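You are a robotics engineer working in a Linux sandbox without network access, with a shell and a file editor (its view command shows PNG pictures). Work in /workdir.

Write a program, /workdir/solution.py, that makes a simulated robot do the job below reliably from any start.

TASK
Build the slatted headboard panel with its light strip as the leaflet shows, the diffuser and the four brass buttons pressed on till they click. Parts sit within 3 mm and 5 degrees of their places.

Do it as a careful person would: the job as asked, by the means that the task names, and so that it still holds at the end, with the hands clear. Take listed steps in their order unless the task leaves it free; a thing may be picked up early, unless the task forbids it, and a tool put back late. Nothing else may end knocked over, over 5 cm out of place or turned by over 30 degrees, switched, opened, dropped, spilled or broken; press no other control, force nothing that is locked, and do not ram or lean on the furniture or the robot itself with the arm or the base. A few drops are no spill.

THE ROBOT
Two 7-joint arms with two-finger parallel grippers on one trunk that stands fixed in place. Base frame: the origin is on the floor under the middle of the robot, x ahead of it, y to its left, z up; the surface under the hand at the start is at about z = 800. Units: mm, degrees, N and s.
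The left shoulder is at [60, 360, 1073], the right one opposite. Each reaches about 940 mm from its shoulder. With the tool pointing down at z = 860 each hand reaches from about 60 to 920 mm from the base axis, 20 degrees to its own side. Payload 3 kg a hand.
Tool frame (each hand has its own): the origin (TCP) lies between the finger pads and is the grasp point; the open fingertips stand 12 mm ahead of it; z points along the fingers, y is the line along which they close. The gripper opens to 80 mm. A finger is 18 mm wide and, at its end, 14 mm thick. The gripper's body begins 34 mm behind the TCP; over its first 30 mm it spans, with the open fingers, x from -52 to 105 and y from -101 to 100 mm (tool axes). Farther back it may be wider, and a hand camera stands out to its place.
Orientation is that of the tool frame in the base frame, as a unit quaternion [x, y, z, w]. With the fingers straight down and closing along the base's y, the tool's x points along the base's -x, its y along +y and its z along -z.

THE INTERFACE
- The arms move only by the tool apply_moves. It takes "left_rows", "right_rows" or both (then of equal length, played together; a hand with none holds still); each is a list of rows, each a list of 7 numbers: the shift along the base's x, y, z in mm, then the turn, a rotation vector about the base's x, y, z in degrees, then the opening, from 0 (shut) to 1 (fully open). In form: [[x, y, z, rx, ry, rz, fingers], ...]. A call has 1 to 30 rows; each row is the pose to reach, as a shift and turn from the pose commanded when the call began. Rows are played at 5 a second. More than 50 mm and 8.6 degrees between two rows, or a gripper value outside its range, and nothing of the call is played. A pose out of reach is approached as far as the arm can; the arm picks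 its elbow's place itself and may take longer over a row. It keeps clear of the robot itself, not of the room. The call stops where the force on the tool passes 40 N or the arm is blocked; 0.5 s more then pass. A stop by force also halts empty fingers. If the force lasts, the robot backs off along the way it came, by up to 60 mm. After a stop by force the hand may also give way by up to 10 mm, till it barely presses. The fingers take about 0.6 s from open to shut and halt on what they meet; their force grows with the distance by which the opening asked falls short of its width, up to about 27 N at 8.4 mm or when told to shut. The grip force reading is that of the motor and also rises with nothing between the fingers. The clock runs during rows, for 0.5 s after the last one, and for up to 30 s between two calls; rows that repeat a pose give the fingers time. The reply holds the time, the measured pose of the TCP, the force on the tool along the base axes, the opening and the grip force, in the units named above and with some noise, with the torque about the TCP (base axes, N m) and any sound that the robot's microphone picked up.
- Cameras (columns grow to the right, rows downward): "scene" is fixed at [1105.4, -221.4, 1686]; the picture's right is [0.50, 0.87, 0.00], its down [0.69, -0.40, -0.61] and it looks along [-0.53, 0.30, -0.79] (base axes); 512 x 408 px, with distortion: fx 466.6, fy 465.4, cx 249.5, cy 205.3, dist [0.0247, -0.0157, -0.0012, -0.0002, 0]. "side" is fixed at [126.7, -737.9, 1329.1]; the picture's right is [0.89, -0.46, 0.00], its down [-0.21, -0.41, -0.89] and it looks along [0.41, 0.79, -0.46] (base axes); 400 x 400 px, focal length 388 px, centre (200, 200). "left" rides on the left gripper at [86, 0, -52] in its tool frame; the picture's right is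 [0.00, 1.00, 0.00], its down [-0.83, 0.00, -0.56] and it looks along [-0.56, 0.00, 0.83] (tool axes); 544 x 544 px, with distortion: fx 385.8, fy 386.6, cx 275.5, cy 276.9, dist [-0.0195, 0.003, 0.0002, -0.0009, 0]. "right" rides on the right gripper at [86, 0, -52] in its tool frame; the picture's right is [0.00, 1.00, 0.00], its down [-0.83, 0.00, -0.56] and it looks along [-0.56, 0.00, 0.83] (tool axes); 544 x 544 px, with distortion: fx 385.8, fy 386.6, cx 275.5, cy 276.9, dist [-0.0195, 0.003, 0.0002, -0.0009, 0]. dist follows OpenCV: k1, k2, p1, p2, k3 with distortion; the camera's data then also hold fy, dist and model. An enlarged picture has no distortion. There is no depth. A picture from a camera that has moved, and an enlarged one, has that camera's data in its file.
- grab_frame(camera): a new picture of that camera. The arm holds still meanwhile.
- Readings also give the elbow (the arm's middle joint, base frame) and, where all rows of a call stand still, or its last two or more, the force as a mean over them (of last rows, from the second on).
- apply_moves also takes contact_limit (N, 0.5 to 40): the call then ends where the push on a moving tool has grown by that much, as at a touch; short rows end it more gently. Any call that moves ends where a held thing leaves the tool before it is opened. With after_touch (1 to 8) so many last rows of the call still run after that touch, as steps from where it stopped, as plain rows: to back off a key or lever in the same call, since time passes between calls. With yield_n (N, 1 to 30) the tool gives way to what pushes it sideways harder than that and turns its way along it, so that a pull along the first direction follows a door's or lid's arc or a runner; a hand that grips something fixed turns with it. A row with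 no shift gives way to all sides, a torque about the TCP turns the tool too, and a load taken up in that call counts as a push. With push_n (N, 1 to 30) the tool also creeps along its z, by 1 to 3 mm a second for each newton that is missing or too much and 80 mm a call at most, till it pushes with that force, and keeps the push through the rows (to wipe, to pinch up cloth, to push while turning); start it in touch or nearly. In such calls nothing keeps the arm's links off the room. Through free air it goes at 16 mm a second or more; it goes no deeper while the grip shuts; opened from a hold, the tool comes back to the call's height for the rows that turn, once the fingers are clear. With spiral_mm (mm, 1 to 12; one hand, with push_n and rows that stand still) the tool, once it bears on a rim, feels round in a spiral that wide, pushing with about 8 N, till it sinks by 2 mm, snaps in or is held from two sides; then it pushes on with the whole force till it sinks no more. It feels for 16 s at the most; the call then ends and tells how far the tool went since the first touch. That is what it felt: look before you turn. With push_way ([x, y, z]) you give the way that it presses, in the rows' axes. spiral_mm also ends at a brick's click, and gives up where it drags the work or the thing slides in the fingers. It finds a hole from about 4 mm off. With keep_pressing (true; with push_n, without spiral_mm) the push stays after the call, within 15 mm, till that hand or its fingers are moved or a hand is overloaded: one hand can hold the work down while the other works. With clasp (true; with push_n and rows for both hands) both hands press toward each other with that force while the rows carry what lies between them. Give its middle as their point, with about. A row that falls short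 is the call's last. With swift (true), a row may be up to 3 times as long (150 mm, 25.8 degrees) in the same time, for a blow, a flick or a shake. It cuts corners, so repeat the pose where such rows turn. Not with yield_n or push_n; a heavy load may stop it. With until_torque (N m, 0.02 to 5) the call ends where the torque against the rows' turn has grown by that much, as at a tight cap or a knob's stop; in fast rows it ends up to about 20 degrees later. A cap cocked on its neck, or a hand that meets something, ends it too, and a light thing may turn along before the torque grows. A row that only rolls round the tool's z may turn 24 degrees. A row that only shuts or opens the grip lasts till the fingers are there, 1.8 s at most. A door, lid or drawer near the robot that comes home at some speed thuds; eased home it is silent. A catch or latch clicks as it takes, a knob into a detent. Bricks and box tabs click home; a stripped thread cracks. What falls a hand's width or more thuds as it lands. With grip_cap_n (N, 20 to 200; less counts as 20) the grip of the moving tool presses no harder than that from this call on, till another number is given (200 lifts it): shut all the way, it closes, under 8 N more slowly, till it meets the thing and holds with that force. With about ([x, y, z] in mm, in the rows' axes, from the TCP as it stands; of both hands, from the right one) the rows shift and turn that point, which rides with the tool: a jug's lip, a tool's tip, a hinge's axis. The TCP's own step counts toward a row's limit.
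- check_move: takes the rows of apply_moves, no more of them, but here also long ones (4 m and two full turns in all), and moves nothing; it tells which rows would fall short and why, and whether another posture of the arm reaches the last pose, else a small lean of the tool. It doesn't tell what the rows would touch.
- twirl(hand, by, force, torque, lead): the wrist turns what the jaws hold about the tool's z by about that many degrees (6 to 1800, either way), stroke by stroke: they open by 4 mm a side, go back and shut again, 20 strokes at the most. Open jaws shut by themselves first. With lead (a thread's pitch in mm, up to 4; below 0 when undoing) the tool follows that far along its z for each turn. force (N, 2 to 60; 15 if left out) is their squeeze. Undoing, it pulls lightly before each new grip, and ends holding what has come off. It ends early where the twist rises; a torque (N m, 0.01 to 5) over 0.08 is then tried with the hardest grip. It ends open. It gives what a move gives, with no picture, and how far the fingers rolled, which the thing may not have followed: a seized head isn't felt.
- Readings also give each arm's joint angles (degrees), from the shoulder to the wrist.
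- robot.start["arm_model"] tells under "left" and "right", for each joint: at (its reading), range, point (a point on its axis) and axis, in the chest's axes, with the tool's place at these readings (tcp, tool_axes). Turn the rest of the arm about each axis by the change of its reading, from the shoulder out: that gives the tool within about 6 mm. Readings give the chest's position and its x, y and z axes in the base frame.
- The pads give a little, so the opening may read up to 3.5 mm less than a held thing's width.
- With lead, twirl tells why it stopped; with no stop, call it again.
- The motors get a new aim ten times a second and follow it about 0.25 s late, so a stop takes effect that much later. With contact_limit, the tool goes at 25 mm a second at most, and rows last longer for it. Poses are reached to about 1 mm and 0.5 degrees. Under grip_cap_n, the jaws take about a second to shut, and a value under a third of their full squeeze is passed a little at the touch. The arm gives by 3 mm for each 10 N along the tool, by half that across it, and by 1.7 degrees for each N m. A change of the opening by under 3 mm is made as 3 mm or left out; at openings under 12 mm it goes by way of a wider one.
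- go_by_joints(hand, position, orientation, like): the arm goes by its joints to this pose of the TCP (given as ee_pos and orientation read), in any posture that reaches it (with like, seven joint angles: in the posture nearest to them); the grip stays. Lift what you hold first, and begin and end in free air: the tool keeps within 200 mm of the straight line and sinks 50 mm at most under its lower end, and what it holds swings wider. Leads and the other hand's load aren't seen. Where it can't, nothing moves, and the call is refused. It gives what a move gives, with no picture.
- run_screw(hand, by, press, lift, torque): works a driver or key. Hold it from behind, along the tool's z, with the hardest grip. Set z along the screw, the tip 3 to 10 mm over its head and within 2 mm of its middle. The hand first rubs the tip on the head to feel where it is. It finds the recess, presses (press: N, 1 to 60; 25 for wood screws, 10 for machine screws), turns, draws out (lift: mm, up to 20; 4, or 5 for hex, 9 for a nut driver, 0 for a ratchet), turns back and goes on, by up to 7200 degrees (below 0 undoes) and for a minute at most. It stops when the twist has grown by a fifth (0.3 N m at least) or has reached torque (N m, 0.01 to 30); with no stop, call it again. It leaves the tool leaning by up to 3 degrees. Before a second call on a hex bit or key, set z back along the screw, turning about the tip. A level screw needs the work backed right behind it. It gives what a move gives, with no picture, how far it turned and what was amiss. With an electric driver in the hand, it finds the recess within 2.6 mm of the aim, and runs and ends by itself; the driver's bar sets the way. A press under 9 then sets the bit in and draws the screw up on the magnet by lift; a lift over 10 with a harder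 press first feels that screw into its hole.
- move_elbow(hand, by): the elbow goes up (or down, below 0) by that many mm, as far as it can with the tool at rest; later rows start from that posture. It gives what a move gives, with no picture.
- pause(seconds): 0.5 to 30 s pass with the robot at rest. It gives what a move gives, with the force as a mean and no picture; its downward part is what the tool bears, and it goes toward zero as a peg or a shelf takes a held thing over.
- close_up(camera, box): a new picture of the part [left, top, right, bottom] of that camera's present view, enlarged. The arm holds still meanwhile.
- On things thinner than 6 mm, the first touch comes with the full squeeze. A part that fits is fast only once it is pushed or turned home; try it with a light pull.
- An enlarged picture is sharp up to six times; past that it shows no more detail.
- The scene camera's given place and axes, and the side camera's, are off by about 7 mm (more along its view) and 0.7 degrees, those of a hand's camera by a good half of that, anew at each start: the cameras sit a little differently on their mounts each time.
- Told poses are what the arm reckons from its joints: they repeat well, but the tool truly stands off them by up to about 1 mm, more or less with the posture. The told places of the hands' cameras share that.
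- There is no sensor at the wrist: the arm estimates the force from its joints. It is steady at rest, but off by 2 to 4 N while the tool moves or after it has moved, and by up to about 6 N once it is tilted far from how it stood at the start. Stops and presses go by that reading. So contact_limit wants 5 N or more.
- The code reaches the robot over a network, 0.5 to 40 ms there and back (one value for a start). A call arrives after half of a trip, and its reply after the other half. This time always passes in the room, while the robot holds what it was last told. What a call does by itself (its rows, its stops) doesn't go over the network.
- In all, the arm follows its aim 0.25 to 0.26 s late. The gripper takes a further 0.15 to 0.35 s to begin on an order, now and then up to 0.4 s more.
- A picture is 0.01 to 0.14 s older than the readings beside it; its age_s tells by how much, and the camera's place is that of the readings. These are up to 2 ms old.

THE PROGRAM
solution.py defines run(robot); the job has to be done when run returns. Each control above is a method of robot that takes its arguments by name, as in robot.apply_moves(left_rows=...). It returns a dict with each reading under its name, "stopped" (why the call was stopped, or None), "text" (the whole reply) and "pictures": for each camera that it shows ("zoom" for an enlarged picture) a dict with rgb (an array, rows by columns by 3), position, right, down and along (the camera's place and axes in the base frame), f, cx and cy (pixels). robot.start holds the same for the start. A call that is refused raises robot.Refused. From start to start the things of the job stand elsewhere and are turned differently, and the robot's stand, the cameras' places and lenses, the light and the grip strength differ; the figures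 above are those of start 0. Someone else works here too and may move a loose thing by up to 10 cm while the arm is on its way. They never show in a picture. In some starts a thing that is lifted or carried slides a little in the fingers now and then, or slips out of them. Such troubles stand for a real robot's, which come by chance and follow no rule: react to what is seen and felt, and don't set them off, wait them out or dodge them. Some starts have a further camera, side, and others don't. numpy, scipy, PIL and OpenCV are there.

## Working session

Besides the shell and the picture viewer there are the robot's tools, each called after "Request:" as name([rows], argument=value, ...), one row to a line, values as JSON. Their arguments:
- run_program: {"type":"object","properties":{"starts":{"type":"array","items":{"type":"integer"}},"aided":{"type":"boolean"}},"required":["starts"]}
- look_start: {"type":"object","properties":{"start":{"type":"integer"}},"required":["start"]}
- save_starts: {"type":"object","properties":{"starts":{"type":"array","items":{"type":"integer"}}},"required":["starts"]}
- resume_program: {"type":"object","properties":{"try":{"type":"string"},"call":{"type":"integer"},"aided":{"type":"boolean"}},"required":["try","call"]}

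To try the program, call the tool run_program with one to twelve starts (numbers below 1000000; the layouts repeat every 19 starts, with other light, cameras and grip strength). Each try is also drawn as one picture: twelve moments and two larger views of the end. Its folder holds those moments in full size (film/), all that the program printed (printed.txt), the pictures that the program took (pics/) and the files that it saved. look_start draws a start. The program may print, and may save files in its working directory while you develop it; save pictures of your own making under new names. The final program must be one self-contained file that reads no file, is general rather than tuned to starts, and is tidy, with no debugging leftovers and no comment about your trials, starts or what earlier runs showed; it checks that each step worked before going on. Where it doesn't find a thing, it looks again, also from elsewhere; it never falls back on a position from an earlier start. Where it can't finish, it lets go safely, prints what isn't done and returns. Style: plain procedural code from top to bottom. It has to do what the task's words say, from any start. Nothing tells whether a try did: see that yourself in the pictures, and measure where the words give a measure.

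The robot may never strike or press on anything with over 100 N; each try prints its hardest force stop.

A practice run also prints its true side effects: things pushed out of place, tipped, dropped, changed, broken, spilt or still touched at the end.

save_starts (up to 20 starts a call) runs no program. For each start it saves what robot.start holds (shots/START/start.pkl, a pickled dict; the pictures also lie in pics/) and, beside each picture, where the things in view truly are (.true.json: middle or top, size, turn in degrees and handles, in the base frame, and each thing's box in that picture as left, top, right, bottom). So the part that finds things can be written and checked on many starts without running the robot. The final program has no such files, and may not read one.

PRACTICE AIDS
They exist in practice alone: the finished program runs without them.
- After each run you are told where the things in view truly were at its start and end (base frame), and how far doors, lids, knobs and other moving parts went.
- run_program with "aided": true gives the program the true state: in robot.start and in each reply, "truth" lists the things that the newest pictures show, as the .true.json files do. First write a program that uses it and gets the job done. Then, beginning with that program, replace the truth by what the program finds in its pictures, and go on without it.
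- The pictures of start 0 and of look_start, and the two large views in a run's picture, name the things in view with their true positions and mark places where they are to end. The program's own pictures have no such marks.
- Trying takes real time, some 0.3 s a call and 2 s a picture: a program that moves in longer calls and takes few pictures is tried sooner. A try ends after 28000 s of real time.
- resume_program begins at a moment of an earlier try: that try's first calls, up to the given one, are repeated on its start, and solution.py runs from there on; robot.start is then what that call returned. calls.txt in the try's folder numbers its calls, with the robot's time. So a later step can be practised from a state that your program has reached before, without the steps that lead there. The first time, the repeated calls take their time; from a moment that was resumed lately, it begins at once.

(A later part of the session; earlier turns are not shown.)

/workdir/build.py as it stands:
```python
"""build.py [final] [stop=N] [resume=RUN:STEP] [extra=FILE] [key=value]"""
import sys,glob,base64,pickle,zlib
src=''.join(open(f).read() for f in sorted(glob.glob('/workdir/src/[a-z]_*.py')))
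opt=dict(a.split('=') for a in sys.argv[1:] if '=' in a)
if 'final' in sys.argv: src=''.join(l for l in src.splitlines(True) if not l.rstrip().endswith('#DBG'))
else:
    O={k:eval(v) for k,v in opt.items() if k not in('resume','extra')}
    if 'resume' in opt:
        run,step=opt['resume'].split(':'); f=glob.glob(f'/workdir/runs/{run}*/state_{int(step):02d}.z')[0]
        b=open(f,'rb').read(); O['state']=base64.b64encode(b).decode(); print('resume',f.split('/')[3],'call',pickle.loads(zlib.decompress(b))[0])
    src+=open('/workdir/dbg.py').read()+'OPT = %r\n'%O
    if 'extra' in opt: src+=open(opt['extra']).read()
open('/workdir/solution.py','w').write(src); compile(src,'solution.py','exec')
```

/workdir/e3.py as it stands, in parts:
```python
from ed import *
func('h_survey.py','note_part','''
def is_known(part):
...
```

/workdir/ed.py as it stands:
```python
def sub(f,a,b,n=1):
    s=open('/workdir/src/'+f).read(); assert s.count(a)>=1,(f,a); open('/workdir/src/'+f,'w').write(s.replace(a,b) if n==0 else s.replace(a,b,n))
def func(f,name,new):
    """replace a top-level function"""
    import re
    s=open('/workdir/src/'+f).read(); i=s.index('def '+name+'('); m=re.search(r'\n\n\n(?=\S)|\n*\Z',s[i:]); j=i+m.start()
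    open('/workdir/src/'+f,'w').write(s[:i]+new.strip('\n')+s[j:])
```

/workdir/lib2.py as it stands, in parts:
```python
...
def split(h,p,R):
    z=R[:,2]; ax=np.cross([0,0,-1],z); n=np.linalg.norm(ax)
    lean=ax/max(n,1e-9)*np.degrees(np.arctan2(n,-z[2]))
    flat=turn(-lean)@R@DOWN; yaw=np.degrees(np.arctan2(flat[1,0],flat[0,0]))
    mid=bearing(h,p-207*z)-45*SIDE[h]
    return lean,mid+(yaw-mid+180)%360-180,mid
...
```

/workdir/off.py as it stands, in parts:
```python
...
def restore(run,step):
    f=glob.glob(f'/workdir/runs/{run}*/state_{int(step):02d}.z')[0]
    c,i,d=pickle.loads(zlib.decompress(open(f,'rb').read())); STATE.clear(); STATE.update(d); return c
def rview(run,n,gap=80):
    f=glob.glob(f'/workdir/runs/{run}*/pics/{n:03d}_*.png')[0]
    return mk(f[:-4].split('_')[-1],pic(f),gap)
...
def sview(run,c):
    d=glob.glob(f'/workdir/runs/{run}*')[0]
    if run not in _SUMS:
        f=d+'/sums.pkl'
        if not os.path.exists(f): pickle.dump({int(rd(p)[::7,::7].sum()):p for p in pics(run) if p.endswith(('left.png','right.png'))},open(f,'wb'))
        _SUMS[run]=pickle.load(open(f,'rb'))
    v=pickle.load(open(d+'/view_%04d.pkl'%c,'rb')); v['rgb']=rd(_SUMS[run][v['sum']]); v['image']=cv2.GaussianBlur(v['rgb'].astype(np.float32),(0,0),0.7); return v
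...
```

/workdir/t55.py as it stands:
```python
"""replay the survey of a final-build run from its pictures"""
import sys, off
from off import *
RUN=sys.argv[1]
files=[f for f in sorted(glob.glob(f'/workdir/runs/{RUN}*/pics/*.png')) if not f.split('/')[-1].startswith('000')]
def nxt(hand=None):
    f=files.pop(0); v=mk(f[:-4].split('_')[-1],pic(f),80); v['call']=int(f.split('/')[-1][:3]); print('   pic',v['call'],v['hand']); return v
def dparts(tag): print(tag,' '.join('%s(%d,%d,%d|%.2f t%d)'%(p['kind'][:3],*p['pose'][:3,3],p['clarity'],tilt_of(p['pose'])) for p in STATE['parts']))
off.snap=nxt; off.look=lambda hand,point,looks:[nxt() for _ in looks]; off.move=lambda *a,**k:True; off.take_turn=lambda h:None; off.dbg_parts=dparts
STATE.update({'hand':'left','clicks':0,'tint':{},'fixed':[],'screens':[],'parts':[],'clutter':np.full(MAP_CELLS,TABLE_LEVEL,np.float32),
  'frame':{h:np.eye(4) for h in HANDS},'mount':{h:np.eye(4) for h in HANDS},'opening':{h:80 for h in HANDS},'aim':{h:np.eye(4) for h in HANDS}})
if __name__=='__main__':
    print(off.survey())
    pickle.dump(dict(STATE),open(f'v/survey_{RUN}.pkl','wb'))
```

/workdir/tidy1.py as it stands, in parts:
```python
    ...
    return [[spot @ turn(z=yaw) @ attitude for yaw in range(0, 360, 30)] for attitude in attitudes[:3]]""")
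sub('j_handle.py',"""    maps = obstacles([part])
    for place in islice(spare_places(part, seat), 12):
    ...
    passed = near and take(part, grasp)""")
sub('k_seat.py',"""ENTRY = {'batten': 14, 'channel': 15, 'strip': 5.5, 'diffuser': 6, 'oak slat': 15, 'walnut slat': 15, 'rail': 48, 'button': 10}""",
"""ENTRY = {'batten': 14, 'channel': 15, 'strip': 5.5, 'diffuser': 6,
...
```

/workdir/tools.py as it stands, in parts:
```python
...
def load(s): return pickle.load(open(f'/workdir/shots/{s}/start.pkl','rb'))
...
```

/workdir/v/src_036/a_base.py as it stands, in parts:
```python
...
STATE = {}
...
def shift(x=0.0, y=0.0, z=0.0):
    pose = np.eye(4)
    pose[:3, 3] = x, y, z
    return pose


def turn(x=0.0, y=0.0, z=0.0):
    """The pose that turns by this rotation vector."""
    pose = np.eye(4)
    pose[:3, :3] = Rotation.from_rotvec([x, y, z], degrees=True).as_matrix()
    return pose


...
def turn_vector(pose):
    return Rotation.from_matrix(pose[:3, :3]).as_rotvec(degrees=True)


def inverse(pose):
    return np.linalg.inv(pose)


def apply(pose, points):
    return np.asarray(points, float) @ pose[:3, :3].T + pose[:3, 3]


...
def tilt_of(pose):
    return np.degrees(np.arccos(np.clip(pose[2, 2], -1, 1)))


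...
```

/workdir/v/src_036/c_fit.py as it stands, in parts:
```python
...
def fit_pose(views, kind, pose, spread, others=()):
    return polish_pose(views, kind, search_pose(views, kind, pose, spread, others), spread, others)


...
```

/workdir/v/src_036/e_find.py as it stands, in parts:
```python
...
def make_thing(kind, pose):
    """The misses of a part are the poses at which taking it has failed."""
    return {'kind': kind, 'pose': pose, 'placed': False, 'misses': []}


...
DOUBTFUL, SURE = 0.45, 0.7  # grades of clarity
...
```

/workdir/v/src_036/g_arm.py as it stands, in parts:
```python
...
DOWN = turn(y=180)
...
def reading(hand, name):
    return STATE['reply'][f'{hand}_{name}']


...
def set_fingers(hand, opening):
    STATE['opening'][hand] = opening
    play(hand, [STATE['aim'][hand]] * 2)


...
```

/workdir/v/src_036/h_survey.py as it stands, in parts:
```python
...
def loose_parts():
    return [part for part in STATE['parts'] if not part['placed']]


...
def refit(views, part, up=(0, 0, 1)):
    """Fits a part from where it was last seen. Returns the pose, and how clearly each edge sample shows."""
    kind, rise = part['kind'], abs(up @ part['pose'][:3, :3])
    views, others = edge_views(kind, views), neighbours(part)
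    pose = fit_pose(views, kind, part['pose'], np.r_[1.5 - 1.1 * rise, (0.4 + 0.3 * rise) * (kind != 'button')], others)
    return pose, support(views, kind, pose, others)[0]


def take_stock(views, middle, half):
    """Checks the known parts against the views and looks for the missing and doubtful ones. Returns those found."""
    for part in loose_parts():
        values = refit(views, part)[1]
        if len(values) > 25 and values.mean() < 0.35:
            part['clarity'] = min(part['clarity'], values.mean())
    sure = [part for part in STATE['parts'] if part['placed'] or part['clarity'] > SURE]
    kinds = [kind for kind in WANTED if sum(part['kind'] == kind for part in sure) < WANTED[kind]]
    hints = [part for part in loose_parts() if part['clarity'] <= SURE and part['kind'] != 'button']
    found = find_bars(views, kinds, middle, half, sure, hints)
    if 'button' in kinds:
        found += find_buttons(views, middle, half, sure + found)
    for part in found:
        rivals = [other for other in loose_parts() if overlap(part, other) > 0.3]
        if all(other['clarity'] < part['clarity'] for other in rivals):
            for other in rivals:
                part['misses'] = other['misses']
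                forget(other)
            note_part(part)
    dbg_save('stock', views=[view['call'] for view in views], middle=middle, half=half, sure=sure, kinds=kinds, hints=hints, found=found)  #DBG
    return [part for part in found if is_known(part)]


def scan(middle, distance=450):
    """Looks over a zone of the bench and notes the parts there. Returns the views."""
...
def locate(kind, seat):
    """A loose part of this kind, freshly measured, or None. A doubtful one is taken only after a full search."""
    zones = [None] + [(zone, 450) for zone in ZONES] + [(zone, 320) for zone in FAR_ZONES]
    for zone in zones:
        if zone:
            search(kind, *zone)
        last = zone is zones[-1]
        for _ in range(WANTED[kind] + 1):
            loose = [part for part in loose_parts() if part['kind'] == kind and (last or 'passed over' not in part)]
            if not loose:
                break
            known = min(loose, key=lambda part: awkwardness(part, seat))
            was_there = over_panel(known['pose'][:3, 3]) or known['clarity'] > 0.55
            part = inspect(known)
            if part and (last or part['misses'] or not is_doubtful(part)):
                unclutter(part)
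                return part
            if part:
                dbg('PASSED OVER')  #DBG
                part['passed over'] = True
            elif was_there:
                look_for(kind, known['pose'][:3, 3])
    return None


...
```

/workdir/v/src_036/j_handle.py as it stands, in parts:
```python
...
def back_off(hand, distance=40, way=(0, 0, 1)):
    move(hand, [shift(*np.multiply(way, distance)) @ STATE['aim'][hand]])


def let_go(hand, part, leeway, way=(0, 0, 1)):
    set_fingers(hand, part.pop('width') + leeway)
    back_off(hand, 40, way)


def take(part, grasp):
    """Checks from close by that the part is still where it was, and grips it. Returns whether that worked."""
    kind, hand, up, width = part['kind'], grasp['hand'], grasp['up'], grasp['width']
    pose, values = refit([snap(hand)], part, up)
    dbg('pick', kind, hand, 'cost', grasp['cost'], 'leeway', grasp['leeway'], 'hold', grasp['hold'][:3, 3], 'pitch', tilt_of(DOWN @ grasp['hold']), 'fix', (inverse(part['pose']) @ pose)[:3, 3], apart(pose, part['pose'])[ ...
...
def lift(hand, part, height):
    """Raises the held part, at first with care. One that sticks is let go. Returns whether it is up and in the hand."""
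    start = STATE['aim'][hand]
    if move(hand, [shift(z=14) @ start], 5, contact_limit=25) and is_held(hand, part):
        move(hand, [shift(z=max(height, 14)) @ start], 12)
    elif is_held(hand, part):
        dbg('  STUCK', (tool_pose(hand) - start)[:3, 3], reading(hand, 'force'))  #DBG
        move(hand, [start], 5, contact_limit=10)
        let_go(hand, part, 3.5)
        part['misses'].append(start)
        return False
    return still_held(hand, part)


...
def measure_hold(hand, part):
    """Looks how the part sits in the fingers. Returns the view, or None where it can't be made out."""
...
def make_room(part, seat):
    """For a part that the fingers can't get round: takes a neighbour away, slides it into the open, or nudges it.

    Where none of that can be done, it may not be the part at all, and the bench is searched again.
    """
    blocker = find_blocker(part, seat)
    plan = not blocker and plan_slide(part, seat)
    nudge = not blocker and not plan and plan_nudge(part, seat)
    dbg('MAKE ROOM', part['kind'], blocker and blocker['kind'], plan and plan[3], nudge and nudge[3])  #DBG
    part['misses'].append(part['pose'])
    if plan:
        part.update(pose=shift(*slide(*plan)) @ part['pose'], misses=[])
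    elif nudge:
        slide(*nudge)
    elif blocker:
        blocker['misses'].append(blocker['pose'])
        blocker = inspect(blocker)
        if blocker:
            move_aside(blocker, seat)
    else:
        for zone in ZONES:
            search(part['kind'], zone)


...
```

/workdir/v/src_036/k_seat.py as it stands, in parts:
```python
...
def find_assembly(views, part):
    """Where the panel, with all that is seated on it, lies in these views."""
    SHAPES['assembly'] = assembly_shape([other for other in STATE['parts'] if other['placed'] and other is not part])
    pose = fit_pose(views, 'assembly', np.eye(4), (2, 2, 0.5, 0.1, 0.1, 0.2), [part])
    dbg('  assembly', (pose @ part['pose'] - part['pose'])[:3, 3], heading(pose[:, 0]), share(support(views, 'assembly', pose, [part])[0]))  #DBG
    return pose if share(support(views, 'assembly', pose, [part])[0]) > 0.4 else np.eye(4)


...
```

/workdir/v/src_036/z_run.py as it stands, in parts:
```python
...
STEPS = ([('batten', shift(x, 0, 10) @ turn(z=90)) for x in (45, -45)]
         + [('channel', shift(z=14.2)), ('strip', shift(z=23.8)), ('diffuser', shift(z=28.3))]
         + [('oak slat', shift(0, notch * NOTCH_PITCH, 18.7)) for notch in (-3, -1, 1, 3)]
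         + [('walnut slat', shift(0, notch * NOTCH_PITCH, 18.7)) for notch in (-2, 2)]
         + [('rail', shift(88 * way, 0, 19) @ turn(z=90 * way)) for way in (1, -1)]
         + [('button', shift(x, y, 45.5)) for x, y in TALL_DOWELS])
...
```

View /workdir/v/a.png

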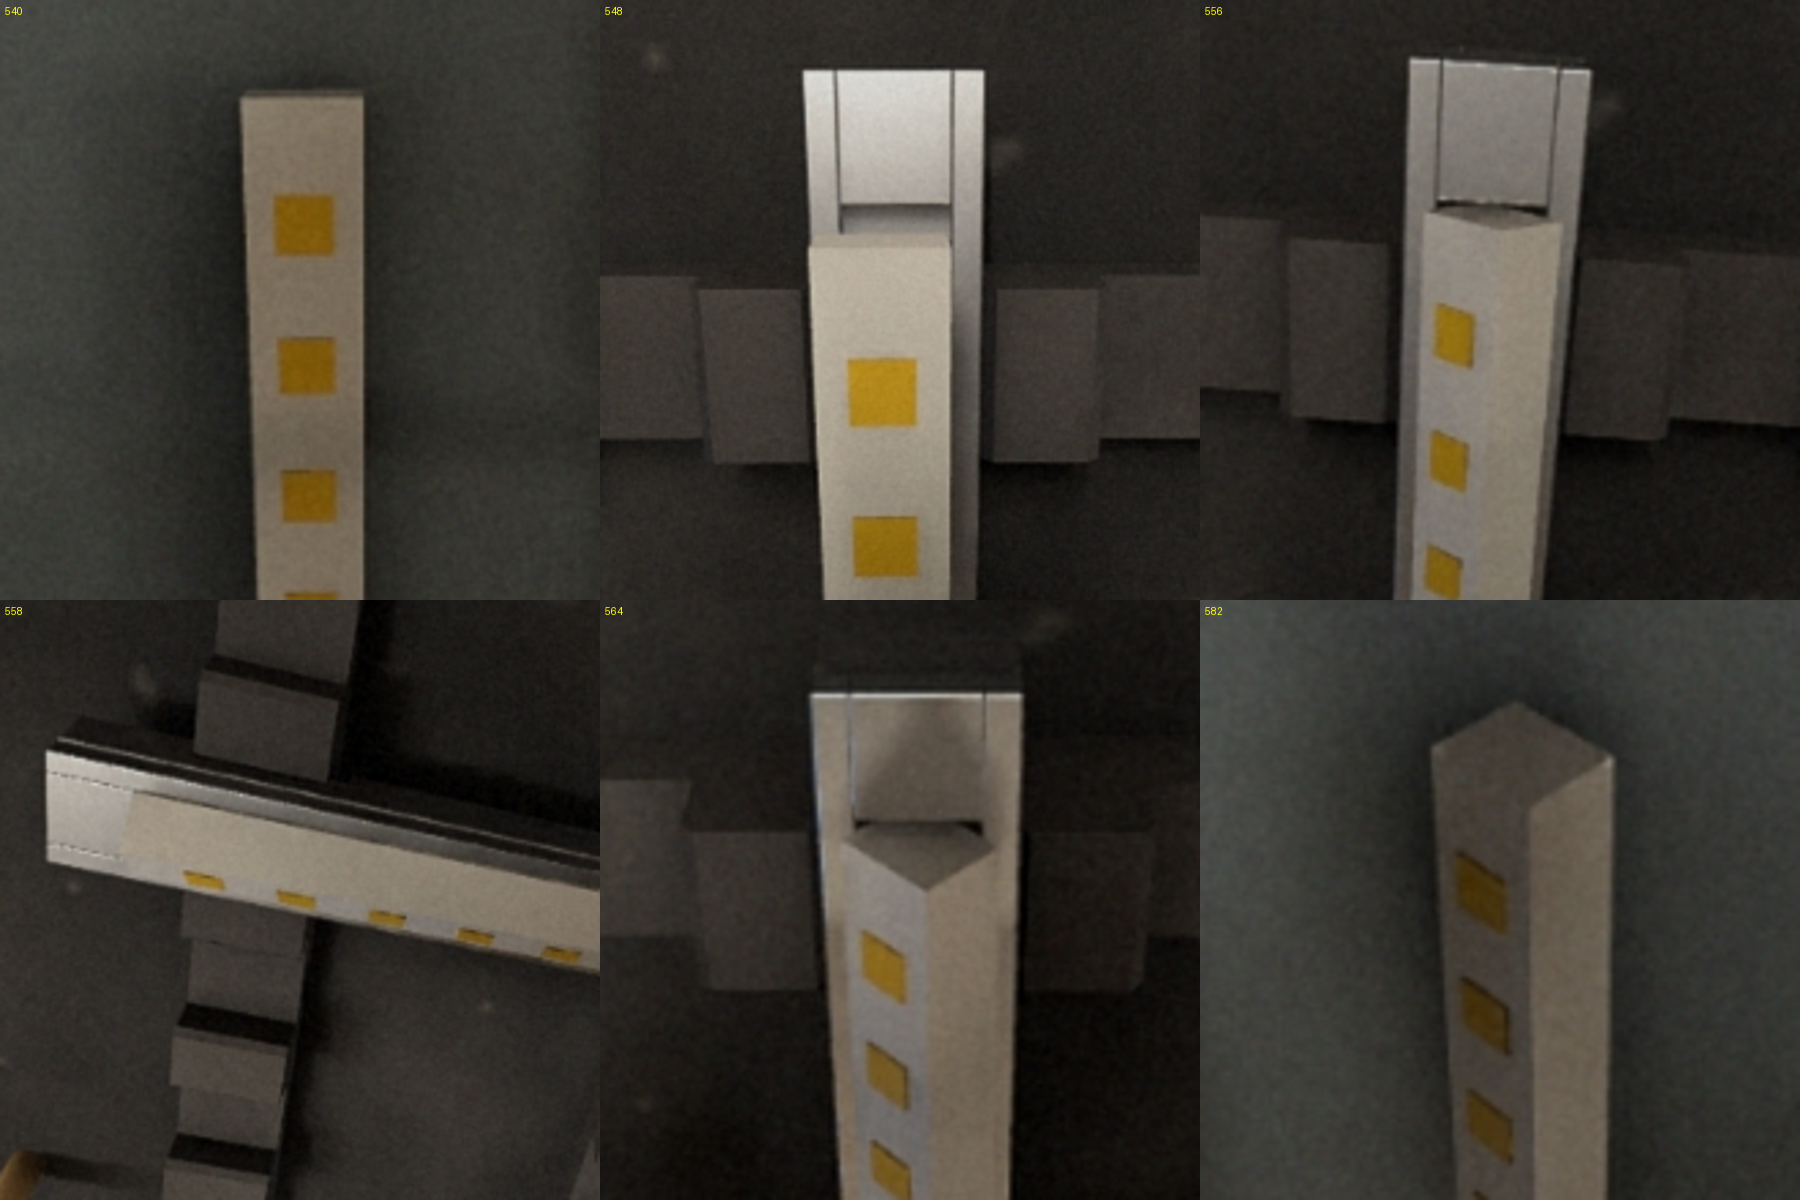

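```bash
cd /workdir; export OMP_NUM_THREADS=1; awk 'NR>=128 && NR<=148 {printf "%s %s %.1f\n",$1,$4,$2-p} {p=$2}' runs/037_start178/calls.txt | paste -sd' '; awk 'NR>=492 && NR<=512 {printf "%s %s %.1f\n",$1,$4,$2-p} {p=$2}' runs/036_start178/calls.txt | paste -sd' '
cat > t57.py <<'EOF'
import off
from off import *
RUN='036_start178'
STATE.update(pickle.load(open(f'v/survey_{RUN}.pkl','rb')))
STATE['parts']=[{**make_thing(*STEPS[i]),'placed':True,'clarity':1} for i in (0,1,2)]
v0=rview(RUN,540,60); v=rview(RUN,548,11)
p0=fit_pose([v0],'strip',shift(-158,88,-6.5)@turn(z=90),(2,2,1,1,1,1)); print('pick pose',p0[:3,3],turn_vector(p0),'hold',(inverse(shift(z=-45)@v0['tool'])@p0)[:3,3],'pitch',tilt_of(DOWN@v0['tool']))
hold=inverse(shift(z=-45)@v0['tool'])@p0
part={**make_thing('strip',v['tool']@hold),'hold':hold}
off.snap=lambda h:v
measure_hold('left',part); print(part['pose'][:3,3],turn_vector(part['pose']),part['hold'][:3,3])
A=find_assembly([v],part)
print('tool',v['tool'][:3,3], 'tips', apply(v['tool'],[(-9,0,12),(9,0,12)])-[0,0,27.5])
EOF
python t57.py; grep -h -A9 "pick strip" runs/035*/log.txt | grep "pick\|gap\|hold change\|lowered\|seated" | cut -c1-140 | head -60
```

```text
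128 grab_frame 0.0 129 apply_moves 5.0 130 grab_frame 0.1 131 apply_moves 1.3 132 apply_moves 1.0 133 apply_moves 2.7 134 apply_moves 1.3 135 apply_moves 1.3 136 apply_moves 1.4 137 apply_moves 3.6 138 grab_frame 0.0 139 apply_moves 1.2 140 apply_moves 1.5 141 apply_moves 0.9 142 apply_moves 1.6 143 apply_moves 1.7 144 apply_moves 0.9 145 apply_moves 1.5 146 grab_frame 0.0 147 apply_moves 3.0 148 grab_frame 0.0
492 grab_frame 0.0 493 apply_moves 3.2 494 grab_frame 0.1 495 apply_moves 1.3 496 apply_moves 1.0 497 apply_moves 2.7 498 apply_moves 1.5 499 apply_moves 1.3 500 apply_moves 1.4 501 apply_moves 4.0 502 grab_frame 0.0 503 apply_moves 1.2 504 apply_moves 1.5 505 apply_moves 0.9 506 apply_moves 1.5 507 apply_moves 1.6 508 apply_moves 0.9 509 apply_moves 1.4 510 grab_frame 0.0 511 apply_moves 3.0 512 grab_frame 0.1
pick pose [-158.02   87.77   -5.29] [-1.27 -1.28 90.03] hold [-2.66  0.06 14.07] pitch 12.29640208503836
  hold change [ 0.69 -0.05  0.22] [-0.31  0.02 -0.01] merit 0.8656000122793296 1.2
[-0.81  0.15 51.04] [   0.54    1.36 -179.96] [-1.93  0.1  14.  ]
  assembly [-0.24  0.48  0.77] -0.04078021268450291 0.7716651018125148
tool [ 0.2   0.09 65.14] tips [[  6.52   0.05  24.04]
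 [-11.09   0.05  27.76]]
[126] pick strip left cost 7.39 leeway 16 hold [-2.02  0.   14.3 ] pitch 12.0 fix [-0.65  0.27  0.7 ] 0.09 support 0.98 122
[130]   gap 11.0 False
[134]   hold change [-1.12 -1.22  0.11] [ 0.14 -0.14  0.03] merit 0.89 1.2
[140]   lowered [ 0.12 -0.2   1.27] [-1.2, 1.1, 5.3] False
[146]   seated strip [-0.36 -0.03  0.6 ] [-0.9  -0.01 -0.04] 0.91 0.8
[130] pick strip left cost 7.27 leeway 16 hold [-2.02 -0.   14.3 ] pitch 12.0 fix [ 0.19 -0.12  0.75] 0.11 support 0.98 122
[134]   gap 10.9 False
[138]   hold change [1.04 0.08 0.74] [ 0.1  -0.15  0.18] merit 0.84 1.2
[143]   lowered [ 0.31 -0.41  1.27] [-2.9, 1.6, 7.9] False
[149]   seated strip [ 0.51 -0.47 -0.34] [-0.37 -0.13 -0.08] 0.92 0.8
[148] pick strip left cost 7.24 leeway 16 hold [-2.02  0.   14.3 ] pitch 12.0 fix [-0.1   0.49  0.28] 0.19 support 0.99 122
[152]   gap 10.9 False
[156]   hold change [-1.08 -0.33  0.52] [-0.09  0.04 -0.06] merit 0.86 1.2
[160]   lowered [ 0.48 -0.28  0.64] [1.2, 0.2, 3.8] False
[166]   seated strip [ 0.44  0.17 -0.05] [ 2.64  0.11 -0.17] 0.92 0.83
[140] pick strip left cost 7.83 leeway 16 hold [-2.02  0.   14.3 ] pitch 12.0 fix [ 0.81 -1.96 -0.04] 0.27 support 0.13 123
[147] pick strip right cost 15.03 leeway 9 hold [-28.    0.   12.8] pitch 0.0 fix [0.23 2.55 1.3 ] 0.33 support 0.97 131
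[151]   gap 10.7 False
[155]   hold change [-0.95  0.99 -0.45] [ 0.12  0.2  -0.1 ] merit 0.9 1.2
[159]   lowered [0.31 0.35 0.78] [-0.3, -3.6, 6.9] False
[165]   seated strip [-0.18  0.22  0.91] [1.24 0.28 0.14] 0.83 1.39
[125] pick strip left cost 7.26 leeway 16 hold [-2.02 -0.   14.3 ] pitch 12.0 fix [-0.27 -0.16  0.08] 0.11 support 0.94 123
[129]   gap 10.7 False
[133]   hold change [ 0.37  0.32 -0.12] [ 0.05  0.05 -0.  ] merit 0.86 1.2
[137]   lowered [ 0.37 -0.04  0.64] [-3.2, 1.8, 5.2] False
[143]   seated strip [ 0.31 -0.02  0.05] [ 0.67 -0.18  0.15] 0.93 0.5
[131] pick strip right cost 9.7 leeway 16 hold [-15.   -0.   12.8] pitch 0.0 fix [ 0.34 -0.28  0.2 ] 0.03 support 0.96 154
[135]   gap 10.8 False
[139]   hold change [-0.52 -0.91 -0.06] [-0.17  0.16 -0.04] merit 0.87 1.2
[143]   lowered [0.42 0.44 0.62] [-0.4, -0.8, 5.9] False
[149]   seated strip [ 0.45 -0.07  0.42] [ 1.05 -0.18 -0.29] 0.94 1.0
[129] pick strip left cost 7.4 leeway 16 hold [-2.02  0.   14.3 ] pitch 12.0 fix [-0.31  0.32  0.32] 0.14 support 0.96 123
[133]   gap 11.2 False
[137]   hold change [-0.2   0.01  0.07] [ 0.09 -0.41  0.  ] merit 0.88 1.2
[141]   lowered [ 0.4  -0.55  0.58] [-2.3, 0.8, 3.9] False
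[147]   seated strip [ 0.54 -0.51  0.21] [-1.1  -0.03 -0.19] 0.97 1.05
[163] pick strip right cost 3.61 leeway 16 hold [-15.   -0.   12.8] pitch 0.0 fix [-0.06 -0.08  0.36] 0.18 support 0.97 130
[167]   gap 10.8 False
[171]   hold change [ 0.81 -0.29  0.05] [-0.07 -0.14  0.4 ] merit 0.85 1.2
[175]   lowered [0.38 0.14 0.83] [-1.6, 0.7, 5.0] False
[181]   seated strip [ 0.51 -0.18  0.08] [-0.47 -0.17 -0.47] 0.94 0.98
[145] pick strip left cost 7.19 leeway 16 hold [-2.02 -0.   14.3 ] pitch 12.0 fix [-0.05  0.25  0.37] 0.1 support 0.99 123
[149]   gap 10.8 False
[153]   hold change [0.46 0.24 0.2 ] [-0.26 -0.36 -0.15] merit 0.88 1.2
[159]   lowered [ 0.29 -0.2   0.62] [0.3, 3.6, 4.5] False
[165]   seated strip [ 0.3  -0.33 -0.04] [-0.95 -0.09 -0.1 ] 0.94 0.62
[129] pick strip left cost 7.82 leeway 16 hold [-2.02 -0.   14.3 ] pitch 12.0 fix [ 0.   -0.09  0.33] 0.1 support 0.99 122
[133]   gap 10.6 False
[137]   hold change [0.57 0.72 0.68] [0.04 0.67 0.08] merit 0.87 1.2
[141]   lowered [ 0.2  -0.17  1.26] [-1.3, 1.4, 5.3] False
[147]   seated strip [ 0.54 -0.28 -0.12] [-1.96 -0.08 -0.01] 0.95 0.75
[137] pick strip left cost 7.38 leeway 16 hold [-2.02  0.   14.3 ] pitch 12.0 fix [ 0.05 -0.04 -0.12] 0.2 support 0.98 122
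[141]   gap 10.8 False
[145]   hold change [-0.76 -1.31  0.67] [0.1  0.18 0.06] merit 0.85 1.2
[149]   lowered [ 0.63 -0.11  1.1 ] [0.9, -1.0, 8.5] False
[155]   seated strip [ 0.76 -0.41 -0.06] [-1.2  -0.09  0.22] 0.95 1.1
[132] pick strip right cost 9.69 leeway 16 hold [-15.    0.   12.8] pitch 0.0 fix [0.59 0.28 0.35] 0.18 support 0.96 131
[136]   gap 10.8 False
[140]   hold change [ 0.04 -0.44  0.4 ] [0.2  0.19 0.24] merit 0.9 1.2
[144]   lowered [0.08 0.72 1.57] [-1.3, -1.6, 8.1] False
```

```bash
cd /workdir; export OMP_NUM_THREADS=1; cat > e5.py <<'EOF'
from ed import *
sub('h_survey.py',"""        if len(values) > 25 and values.mean() < 0.35:
            part['clarity'] = min(part['clarity'], values.mean())
""","""        if len(values) > 25 and values.mean() < 0.62:
            part['clarity'] = min(part['clarity'], SURE if values.mean() > 0.35 else values.mean())
""")
func('h_survey.py','search','''
def search(zone, distance=450):
    """Scans a zone afresh: one part may have been taken for another, or something else for a part."""
    for part in loose_parts():
        part['clarity'] = min(part['clarity'], SURE)
    scan(zone, distance)
''')
sub('h_survey.py',"search(kind, *zone)","search(*zone)")
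sub('j_handle.py',"search(part['kind'], zone)","search(zone)")
EOF
python e5.py; grep -n "search(" src/*.py x_*.py t*.py | grep -v "def \|re\.search" | head; (time python t55.py 036_start178) 2>&1 | grep -v "pic \|^$" | tail -8
```

```text
src/h_survey.py:248:            search(*zone)
src/j_handle.py:218:            search(zone)
glue gun [ 108.59 -556.3   101.43] 121.11838666542735 0.5513724011777194
scan oak(-56,274,1|0.94 t1) oak(-108,274,1|0.94 t2) oak(157,325,-13|0.83 t88) wal(45,274,1|0.84 t0) wal(-158,274,2|0.84 t0) oak(-5,274,1|0.79 t0) cha(-130,421,-1|0.82 t1) dif(-156,54,-7|0.73 t0) rai(-29,-371,8|0.93 t2) rai(-29,-310,7|0.86 t0) bat(-29,-199,-1|0.79 t0) bat(-68,-242,0|0.74 t0) but(-105,-445,-7|0.81 t0) but(-2,-442,-7|0.75 t41) but(-114,-485,-17|0.72 t87) but(157,-282,-18|0.77 t89)
scan oak(-56,274,1|0.94 t1) oak(-108,274,1|0.94 t2) oak(157,325,-13|0.83 t88) wal(45,274,1|0.84 t0) wal(-158,274,2|0.84 t0) oak(-5,274,1|0.79 t0) rai(-29,-371,8|0.93 t2) rai(-29,-310,7|0.86 t0) bat(-29,-199,-1|0.79 t0) bat(-68,-242,0|0.74 t0) but(-105,-445,-7|0.81 t0) but(-2,-442,-7|0.75 t41) but(-114,-485,-17|0.72 t87) but(157,-282,-18|0.77 t89) dif(-157,-87,-6|0.96 t0) str(-157,88,-6|0.93 t0) cha(-128,428,-3|0.78 t42)
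leaflet [153.37  -2.75 -24.  ] -1.8576135376124263 0.754806320411281
True
real	2m7.949s
user	2m6.232s
sys	0m0.691s
```

```bash
cd /workdir; export OMP_NUM_THREADS=1; cat > e5.py <<'EOF'
from ed import *
sub('h_survey.py',"""        values = refit(views, part)[1]
        if len(values) > 25 and values.mean() < 0.62:
""","""        values, near = refit(views, part)[1], abs(part['pose'][:2, 3] - middle[:2]).max() < half
        if len(values) > 25 and values.mean() < (0.62 if near else 0.35):
""")
EOF
python e5.py; cat > t58.py <<'EOF'
"""how often would true, sure parts be demoted in recorded stock-takings?"""
import sys, off
from off import *
tot=low=0
for d in sorted(glob.glob('/workdir/runs/035*'))[int(sys.argv[1])::2]:
    run=d.split('/')[-1]; restore(run,0); out=[]
    for f in sorted(glob.glob(d+'/stock_*.pkl'))[2:]:
        S=pickle.load(open(f,'rb')); STATE['parts']=S['parts']; vs=[sview(run,c) for c in S['views']]
        for p in S['sure']:
            if p['placed'] or abs(p['pose'][:2,3]-S['middle'][:2]).max()>=S['half']: continue
            STATE['parts']=S['sure']; v=refit(vs,p)[1]
            if len(v)>25:
                tot+=1
                if v.mean()<0.62: low+=1; out.append('%s:%s %.2f'%(f[-8:-4],p['kind'][:3],v.mean()))
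    print(run,out)
print(tot,low)
EOF
(python t58.py 0 > v/o0.txt 2>&1; python t58.py 1 >> v/o0.txt 2>&1) & python t55.py 036_start178 2>&1 | grep "^scan" | tail -1; wait; cat v/o0.txt
```

```text
scan oak(-56,274,1|0.94 t1) oak(-108,274,1|0.94 t2) oak(157,325,-13|0.83 t88) wal(45,274,1|0.84 t0) wal(-158,274,2|0.84 t0) oak(-5,274,1|0.79 t0) cha(-130,421,-1|0.82 t1) rai(-29,-371,8|0.93 t2) rai(-29,-310,7|0.86 t0) bat(-29,-199,-1|0.79 t0) bat(-68,-242,0|0.74 t0) but(-105,-445,-7|0.81 t0) but(-2,-442,-7|0.75 t41) but(-114,-485,-17|0.72 t87) but(157,-282,-18|0.77 t89) dif(-157,-87,-6|0.96 t0) str(-157,88,-6|0.93 t0)
035_start131 ['0075:but 0.62']
035_start165 ['0046:cha 0.46', '0050:cha 0.55', '0076:cha 0.54']
035_start167 ['0384:but 0.45']
035_start169 ['0076:but 0.61']
035_start171 ['0089:but 0.57', '0354:but 0.61', '0405:but 0.44']
035_start173 ['0401:but 0.59']
300 10
035_start164 ['0077:but 0.62']
035_start166 []
035_start168 []
035_start170 ['0368:but 0.62', '0394:but 0.41', '0422:but 0.55', '0422:but 0.51', '0483:but 0.54']
035_start172 ['0100:wal 0.49', '0202:wal 0.62']
035_start174 ['0077:but 0.60', '0386:but 0.60', '0386:but 0.55', '0406:but 0.51']
280 12
```

```bash
cd /workdir; cat > solution.py <<'EOF'
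def show(tag, r):
    print(tag, r['time_s'], r['left_ee_pos'], r['left_force'], r['left_wrist_torque'], r['left_finger_gap'], r['left_grip_force'], r.get('stopped'), [l for l in r.get('text', '').splitlines() if 'heard' in l])
def run(robot):
    show('start', robot.start)
    op = 15.5 / 80
    show('open', robot.apply_moves(left_rows=[[0, 0, 0, 0, 0, 0, op]] * 2))
    robot.grab_frame(camera='left')
    show('up', robot.apply_moves(left_rows=[[0, 0, 40, 0, 0, 0, op]] * 2))
    robot.grab_frame(camera='left')
EOF
```

```text
(no output)
```

Request:
resume_program(try="036_start178", call=506)

```text
start 178: the program ran to its end; ended at 1556 s after 4 calls; force stops 0; side effects: none; picture: runs/038_start178/film.png
truly, at the start (base frame, mm): notched batten middle [552.0, -220.0, 822.0], turned 0.0 degrees; oak capping rail middle [552.0, -330.0, 831.0], turned 0.0 degrees; notched batten middle [513.0, -262.0, 822.0], turned -2.0 degrees; oak capping rail middle [552.0, -392.0, 831.0], turned 0.0 degrees; walnut slat middle [422.0, 255.0, 825.0], turned 0.0 degrees; oak slat middle [473.0, 255.0, 825.0], turned 0.0 degrees; oak slat middle [524.0, 255.0, 825.0], turned 0.0 degrees; oak slat middle [575.0, 255.0, 825.0], turned 0.0 degrees; walnut slat middle [626.0, 255.0, 825.0], turned 0.0 degrees; oak slat middle [737.0, 305.0, 810.0], turned -177.0 degrees; aluminium light channel middle [450.0, 402.0, 821.0], turned -120.0 degrees; light strip middle [422.0, 68.0, 817.0], turned 0.0 degrees; opal diffuser middle [422.0, -108.0, 816.0], turned 0.0 degrees; brass cover button middle [475.0, -465.0, 819.0], turned -71.0 degrees; brass cover button middle [738.0, -302.0, 807.0], turned -126.0 degrees; brass cover button middle [466.0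, -505.0, 807.0], turned 135.0 degrees
truly, at the end (base frame, mm): notched batten middle [624.0, -20.0, 834.0], turned 90.0 degrees; oak capping rail middle [552.0, -330.0, 831.0], turned 0.0 degrees; notched batten middle [534.0, -20.0, 834.0], turned -90.0 degrees; oak capping rail middle [552.0, -392.0, 831.0], turned 0.0 degrees; walnut slat middle [422.0, 255.0, 825.0], turned 0.0 degrees; oak slat middle [473.0, 255.0, 825.0], turned 0.0 degrees; oak slat middle [524.0, 255.0, 825.0], turned 0.0 degrees; oak slat middle [575.0, 255.0, 825.0], turned 0.0 degrees; walnut slat middle [626.0, 255.0, 825.0], turned 0.0 degrees; oak slat middle [737.0, 305.0, 810.0], turned -177.0 degrees; aluminium light channel middle [579.0, -20.0, 838.0], turned -90.0 degrees; light strip middle [580.0, -20.0, 847.0], turned 90.0 degrees; opal diffuser middle [426.0, -109.0, 816.0], turned 0.0 degrees; brass cover button middle [475.0, -465.0, 819.0], turned -71.0 degrees; brass cover button middle [738.0, -302.0, 807.0], turned -126.0 degrees; brass cover button middle [466.0, -505.0, 807.0], turned 135.0 degrees
start 1553.6 [581.1, -19.9, 862.2] [-0.2, -0.9, 3.5] [0.11, 0.24, 0.06] 10.8 28.2 None []
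open 1555.4 [581.1, -19.9, 862.3] [0.7, -1.4, -0.2] [0.09, 0.25, 0.07] 16.0 0.0 None []
up 1556.3 [580.9, -19.8, 899.9] [-0.6, -0.9, -0.3] [0.15, 0.13, 0.01] 16.0 0.1 None []
```

```bash
cd /workdir; cat > solution.py <<'EOF'
def show(tag, r):
    print(tag, r['time_s'], r['left_ee_pos'], r['left_force'], r['left_wrist_torque'], r['left_finger_gap'], r['left_grip_force'], r.get('stopped'), [l for l in r.get('text', '').splitlines() if 'heard' in l])
def run(robot):
    show('start', robot.start)
    op = 15.5 / 80
    show('up', robot.apply_moves(left_rows=[[0, 0, 40, 0, 0, 0, op]] * 2))
    robot.grab_frame(camera='left')
EOF
cat runs/038_start178/calls.txt | tail -8
```

```text
503 1549.7 s apply_moves
504 1551.2 s apply_moves
505 1552.1 s apply_moves
506 1553.6 s apply_moves
507 1555.4 s apply_moves
508 1555.4 s grab_frame
509 1556.3 s apply_moves
510 1556.3 s grab_frame
```

Request:
resume_program(try="036_start178", call=507)

```text
start 178: the program ran to its end; ended at 1556 s after 2 calls; force stops 0; side effects: slats channel is still touched; picture: runs/039_start178/film.png
truly, at the start (base frame, mm): notched batten middle [552.0, -220.0, 822.0], turned 0.0 degrees; oak capping rail middle [552.0, -330.0, 831.0], turned 0.0 degrees; notched batten middle [513.0, -262.0, 822.0], turned -2.0 degrees; oak capping rail middle [552.0, -392.0, 831.0], turned 0.0 degrees; walnut slat middle [422.0, 255.0, 825.0], turned 0.0 degrees; oak slat middle [473.0, 255.0, 825.0], turned 0.0 degrees; oak slat middle [524.0, 255.0, 825.0], turned 0.0 degrees; oak slat middle [575.0, 255.0, 825.0], turned 0.0 degrees; walnut slat middle [626.0, 255.0, 825.0], turned 0.0 degrees; oak slat middle [737.0, 305.0, 810.0], turned -177.0 degrees; aluminium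 light channel middle [450.0, 402.0, 821.0], turned -120.0 degrees; light strip middle [422.0, 68.0, 817.0], turned 0.0 degrees; opal diffuser middle [422.0, -108.0, 816.0], turned 0.0 degrees; brass cover button middle [475.0, -465.0, 819.0], turned -71.0 degrees; brass cover button middle [738.0, -302.0, 807.0], turned -126.0 degrees; brass cover button middle [466.0, -505.0, 807.0], turned 135.0 degrees
truly, at the end (base frame, mm): notched batten middle [624.0, -20.0, 834.0], turned 90.0 degrees; oak capping rail middle [552.0, -330.0, 831.0], turned 0.0 degrees; notched batten middle [534.0, -20.0, 834.0], turned -90.0 degrees; oak capping rail middle [552.0, -392.0, 831.0], turned 0.0 degrees; walnut slat middle [422.0, 255.0, 825.0], turned 0.0 degrees; oak slat middle [473.0, 255.0, 825.0], turned 0.0 degrees; oak slat middle [524.0, 255.0, 825.0], turned 0.0 degrees; oak slat middle [575.0, 255.0, 825.0], turned 0.0 degrees; walnut slat middle [626.0, 255.0, 825.0], turned 0.0 degrees; oak slat middle [737.0, 305.0, 810.0], turned -177.0 degrees; aluminium light channel middle [579.0, -20.0, 879.0], turned -90.0 degrees; light strip middle [580.0, -20.0, 889.0], turned 90.0 degrees; opal diffuser middle [426.0, -109.0, 816.0], turned 0.0 degrees; brass cover button middle [475.0, -465.0, 819.0], turned -71.0 degrees; brass cover button middle [738.0, -302.0, 807.0], turned -126.0 degrees; brass cover button middle [466.0, -505.0, 807.0], turned 135.0 degrees
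start 1555.2 [581.0, -19.8, 859.2] [0.2, -1.3, -0.9] [0.12, 0.08, -0.01] 19.2 18.3 None []
up 1556.1 [580.9, -19.6, 900.2] [-0.1, -1.8, -1.3] [0.19, 0.07, 0.05] 19.2 18.0 None []
```

```bash
cd /workdir; cat > e5.py <<'EOF'
from ed import *
func('j_handle.py','let_go','''
def let_go(hand, part, leeway, way=(0, 0, 1)):
    """Opens the fingers, wider where they have caught on something else, and backs off."""
    set_fingers(hand, part.pop('width') + leeway)
    if reading(hand, 'finger_gap') > STATE['opening'][hand] + 2:
        dbg('  CAUGHT', reading(hand, 'finger_gap'), STATE['opening'][hand], reading(hand, 'grip_force'))  #DBG
        set_fingers(hand, min(reading(hand, 'finger_gap') + 5, 80))
    back_off(hand, 40, way)
''')
sub('k_seat.py',"""            let_go(hand, part, 3.5)
            part['pose'] = seat""","""            let_go(hand, part, 14 if kind == 'strip' else 3.5)  # from the strip, the fingers open past the channel
            part['pose'] = seat""")
EOF
python e5.py; cat > solution.py <<'EOF'
def show(tag, r):
    print(tag, r['time_s'], r['left_ee_pos'], r['left_force'], r['left_finger_gap'], r['left_grip_force'], r.get('stopped'))
def run(robot):
    show('start', robot.start)
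    op = (robot.start['left_finger_gap'] + 5) / 80
    show('open', robot.apply_moves(left_rows=[[0, 0, 0, 0, 0, 0, op]] * 2))
    show('up', robot.apply_moves(left_rows=[[0, 0, 40, 0, 0, 0, op]] * 2))
    robot.grab_frame(camera='left')
EOF
```

```text
(no output)
```

Request:
resume_program(try="036_start178", call=507)

```text
start 178: the program ran to its end; ended at 1557 s after 3 calls; force stops 0; side effects: none; picture: runs/040_start178/film.png
truly, at the start (base frame, mm): notched batten middle [552.0, -220.0, 822.0], turned 0.0 degrees; oak capping rail middle [552.0, -330.0, 831.0], turned 0.0 degrees; notched batten middle [513.0, -262.0, 822.0], turned -2.0 degrees; oak capping rail middle [552.0, -392.0, 831.0], turned 0.0 degrees; walnut slat middle [422.0, 255.0, 825.0], turned 0.0 degrees; oak slat middle [473.0, 255.0, 825.0], turned 0.0 degrees; oak slat middle [524.0, 255.0, 825.0], turned 0.0 degrees; oak slat middle [575.0, 255.0, 825.0], turned 0.0 degrees; walnut slat middle [626.0, 255.0, 825.0], turned 0.0 degrees; oak slat middle [737.0, 305.0, 810.0], turned -177.0 degrees; aluminium light channel middle [450.0, 402.0, 821.0], turned -120.0 degrees; light strip middle [422.0, 68.0, 817.0], turned 0.0 degrees; opal diffuser middle [422.0, -108.0, 816.0], turned 0.0 degrees; brass cover button middle [475.0, -465.0, 819.0], turned -71.0 degrees; brass cover button middle [738.0, -302.0, 807.0], turned -126.0 degrees; brass cover button middle [466.0, -505.0, 807.0], turned 135.0 degrees
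truly, at the end (base frame, mm): notched batten middle [624.0, -20.0, 834.0], turned 90.0 degrees; oak capping rail middle [552.0, -330.0, 831.0], turned 0.0 degrees; notched batten middle [534.0, -20.0, 834.0], turned -90.0 degrees; oak capping rail middle [552.0, -392.0, 831.0], turned 0.0 degrees; walnut slat middle [422.0, 255.0, 825.0], turned 0.0 degrees; oak slat middle [473.0, 255.0, 825.0], turned 0.0 degrees; oak slat middle [524.0, 255.0, 825.0], turned 0.0 degrees; oak slat middle [575.0, 255.0, 825.0], turned 0.0 degrees; walnut slat middle [626.0, 255.0, 825.0], turned 0.0 degrees; oak slat middle [737.0, 305.0, 810.0], turned -177.0 degrees; aluminium light channel middle [579.0, -20.0, 838.0], turned -90.0 degrees; light strip middle [580.0, -20.0, 847.0], turned 90.0 degrees; opal diffuser middle [426.0, -109.0, 816.0], turned 0.0 degrees; brass cover button middle [475.0, -465.0, 819.0], turned -71.0 degrees; brass cover button middle [738.0, -302.0, 807.0], turned -126.0 degrees; brass cover button middle [466.0, -505.0, 807.0], turned 135.0 degrees
start 1555.2 [581.0, -19.8, 859.2] [0.2, -1.3, -0.9] 19.2 18.3 None
open 1556.3 [581.0, -19.8, 859.3] [0.3, -1.2, -0.9] 24.1 0.0 None
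up 1557.2 [581.0, -19.7, 899.9] [-0.8, -1.1, 0.0] 24.1 0.1 None
```

```bash
cd /workdir; export OMP_NUM_THREADS=1; cp -r src v/src_041; python build.py final && python unused.py; awk 'length>120' solution.py; grep -n "dbg\|DBG" solution.py; wc -l solution.py; cp solution.py v/final_041.py; diff v/final_036.py solution.py
```

```text
unused top ['run']
2164 solution.py
1315,1317c1315,1317
<         values = refit(views, part)[1]
<         if len(values) > 25 and values.mean() < 0.35:
<             part['clarity'] = min(part['clarity'], values.mean())
---
>         values, near = refit(views, part)[1], abs(part['pose'][:2, 3] - middle[:2]).max() < half
>         if len(values) > 25 and values.mean() < (0.62 if near else 0.35):
>             part['clarity'] = min(part['clarity'], SURE if values.mean() > 0.35 else values.mean())
1397,1402c1397,1400
< def search(kind, zone, distance=450):
<     """Scans a zone afresh: the part may have been taken for a like one, or something else for the part."""
<     family = next((family for family in BAR_FAMILIES if kind in family), (kind,))
<     for other in loose_parts():
<         if other['kind'] in family:
<             other['clarity'] = min(other['clarity'], SURE)
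---
> def search(zone, distance=450):
>     """Scans a zone afresh: one part may have been taken for another, or something else for a part."""
>     for part in loose_parts():
>         part['clarity'] = min(part['clarity'], SURE)
1411c1409
<             search(kind, *zone)
---
>             search(*zone)
1718a1717
>     """Opens the fingers, wider where they have caught on something else, and backs off."""
1719a1719,1720
>     if reading(hand, 'finger_gap') > STATE['opening'][hand] + 2:
>         set_fingers(hand, min(reading(hand, 'finger_gap') + 5, 80))
1896c1897
<             search(part['kind'], zone)
---
>             search(zone)
1990c1991
<             let_go(hand, part, 3.5)
---
>             let_go(hand, part, 14 if kind == 'strip' else 3.5)  # from the strip, the fingers open past the channel
```

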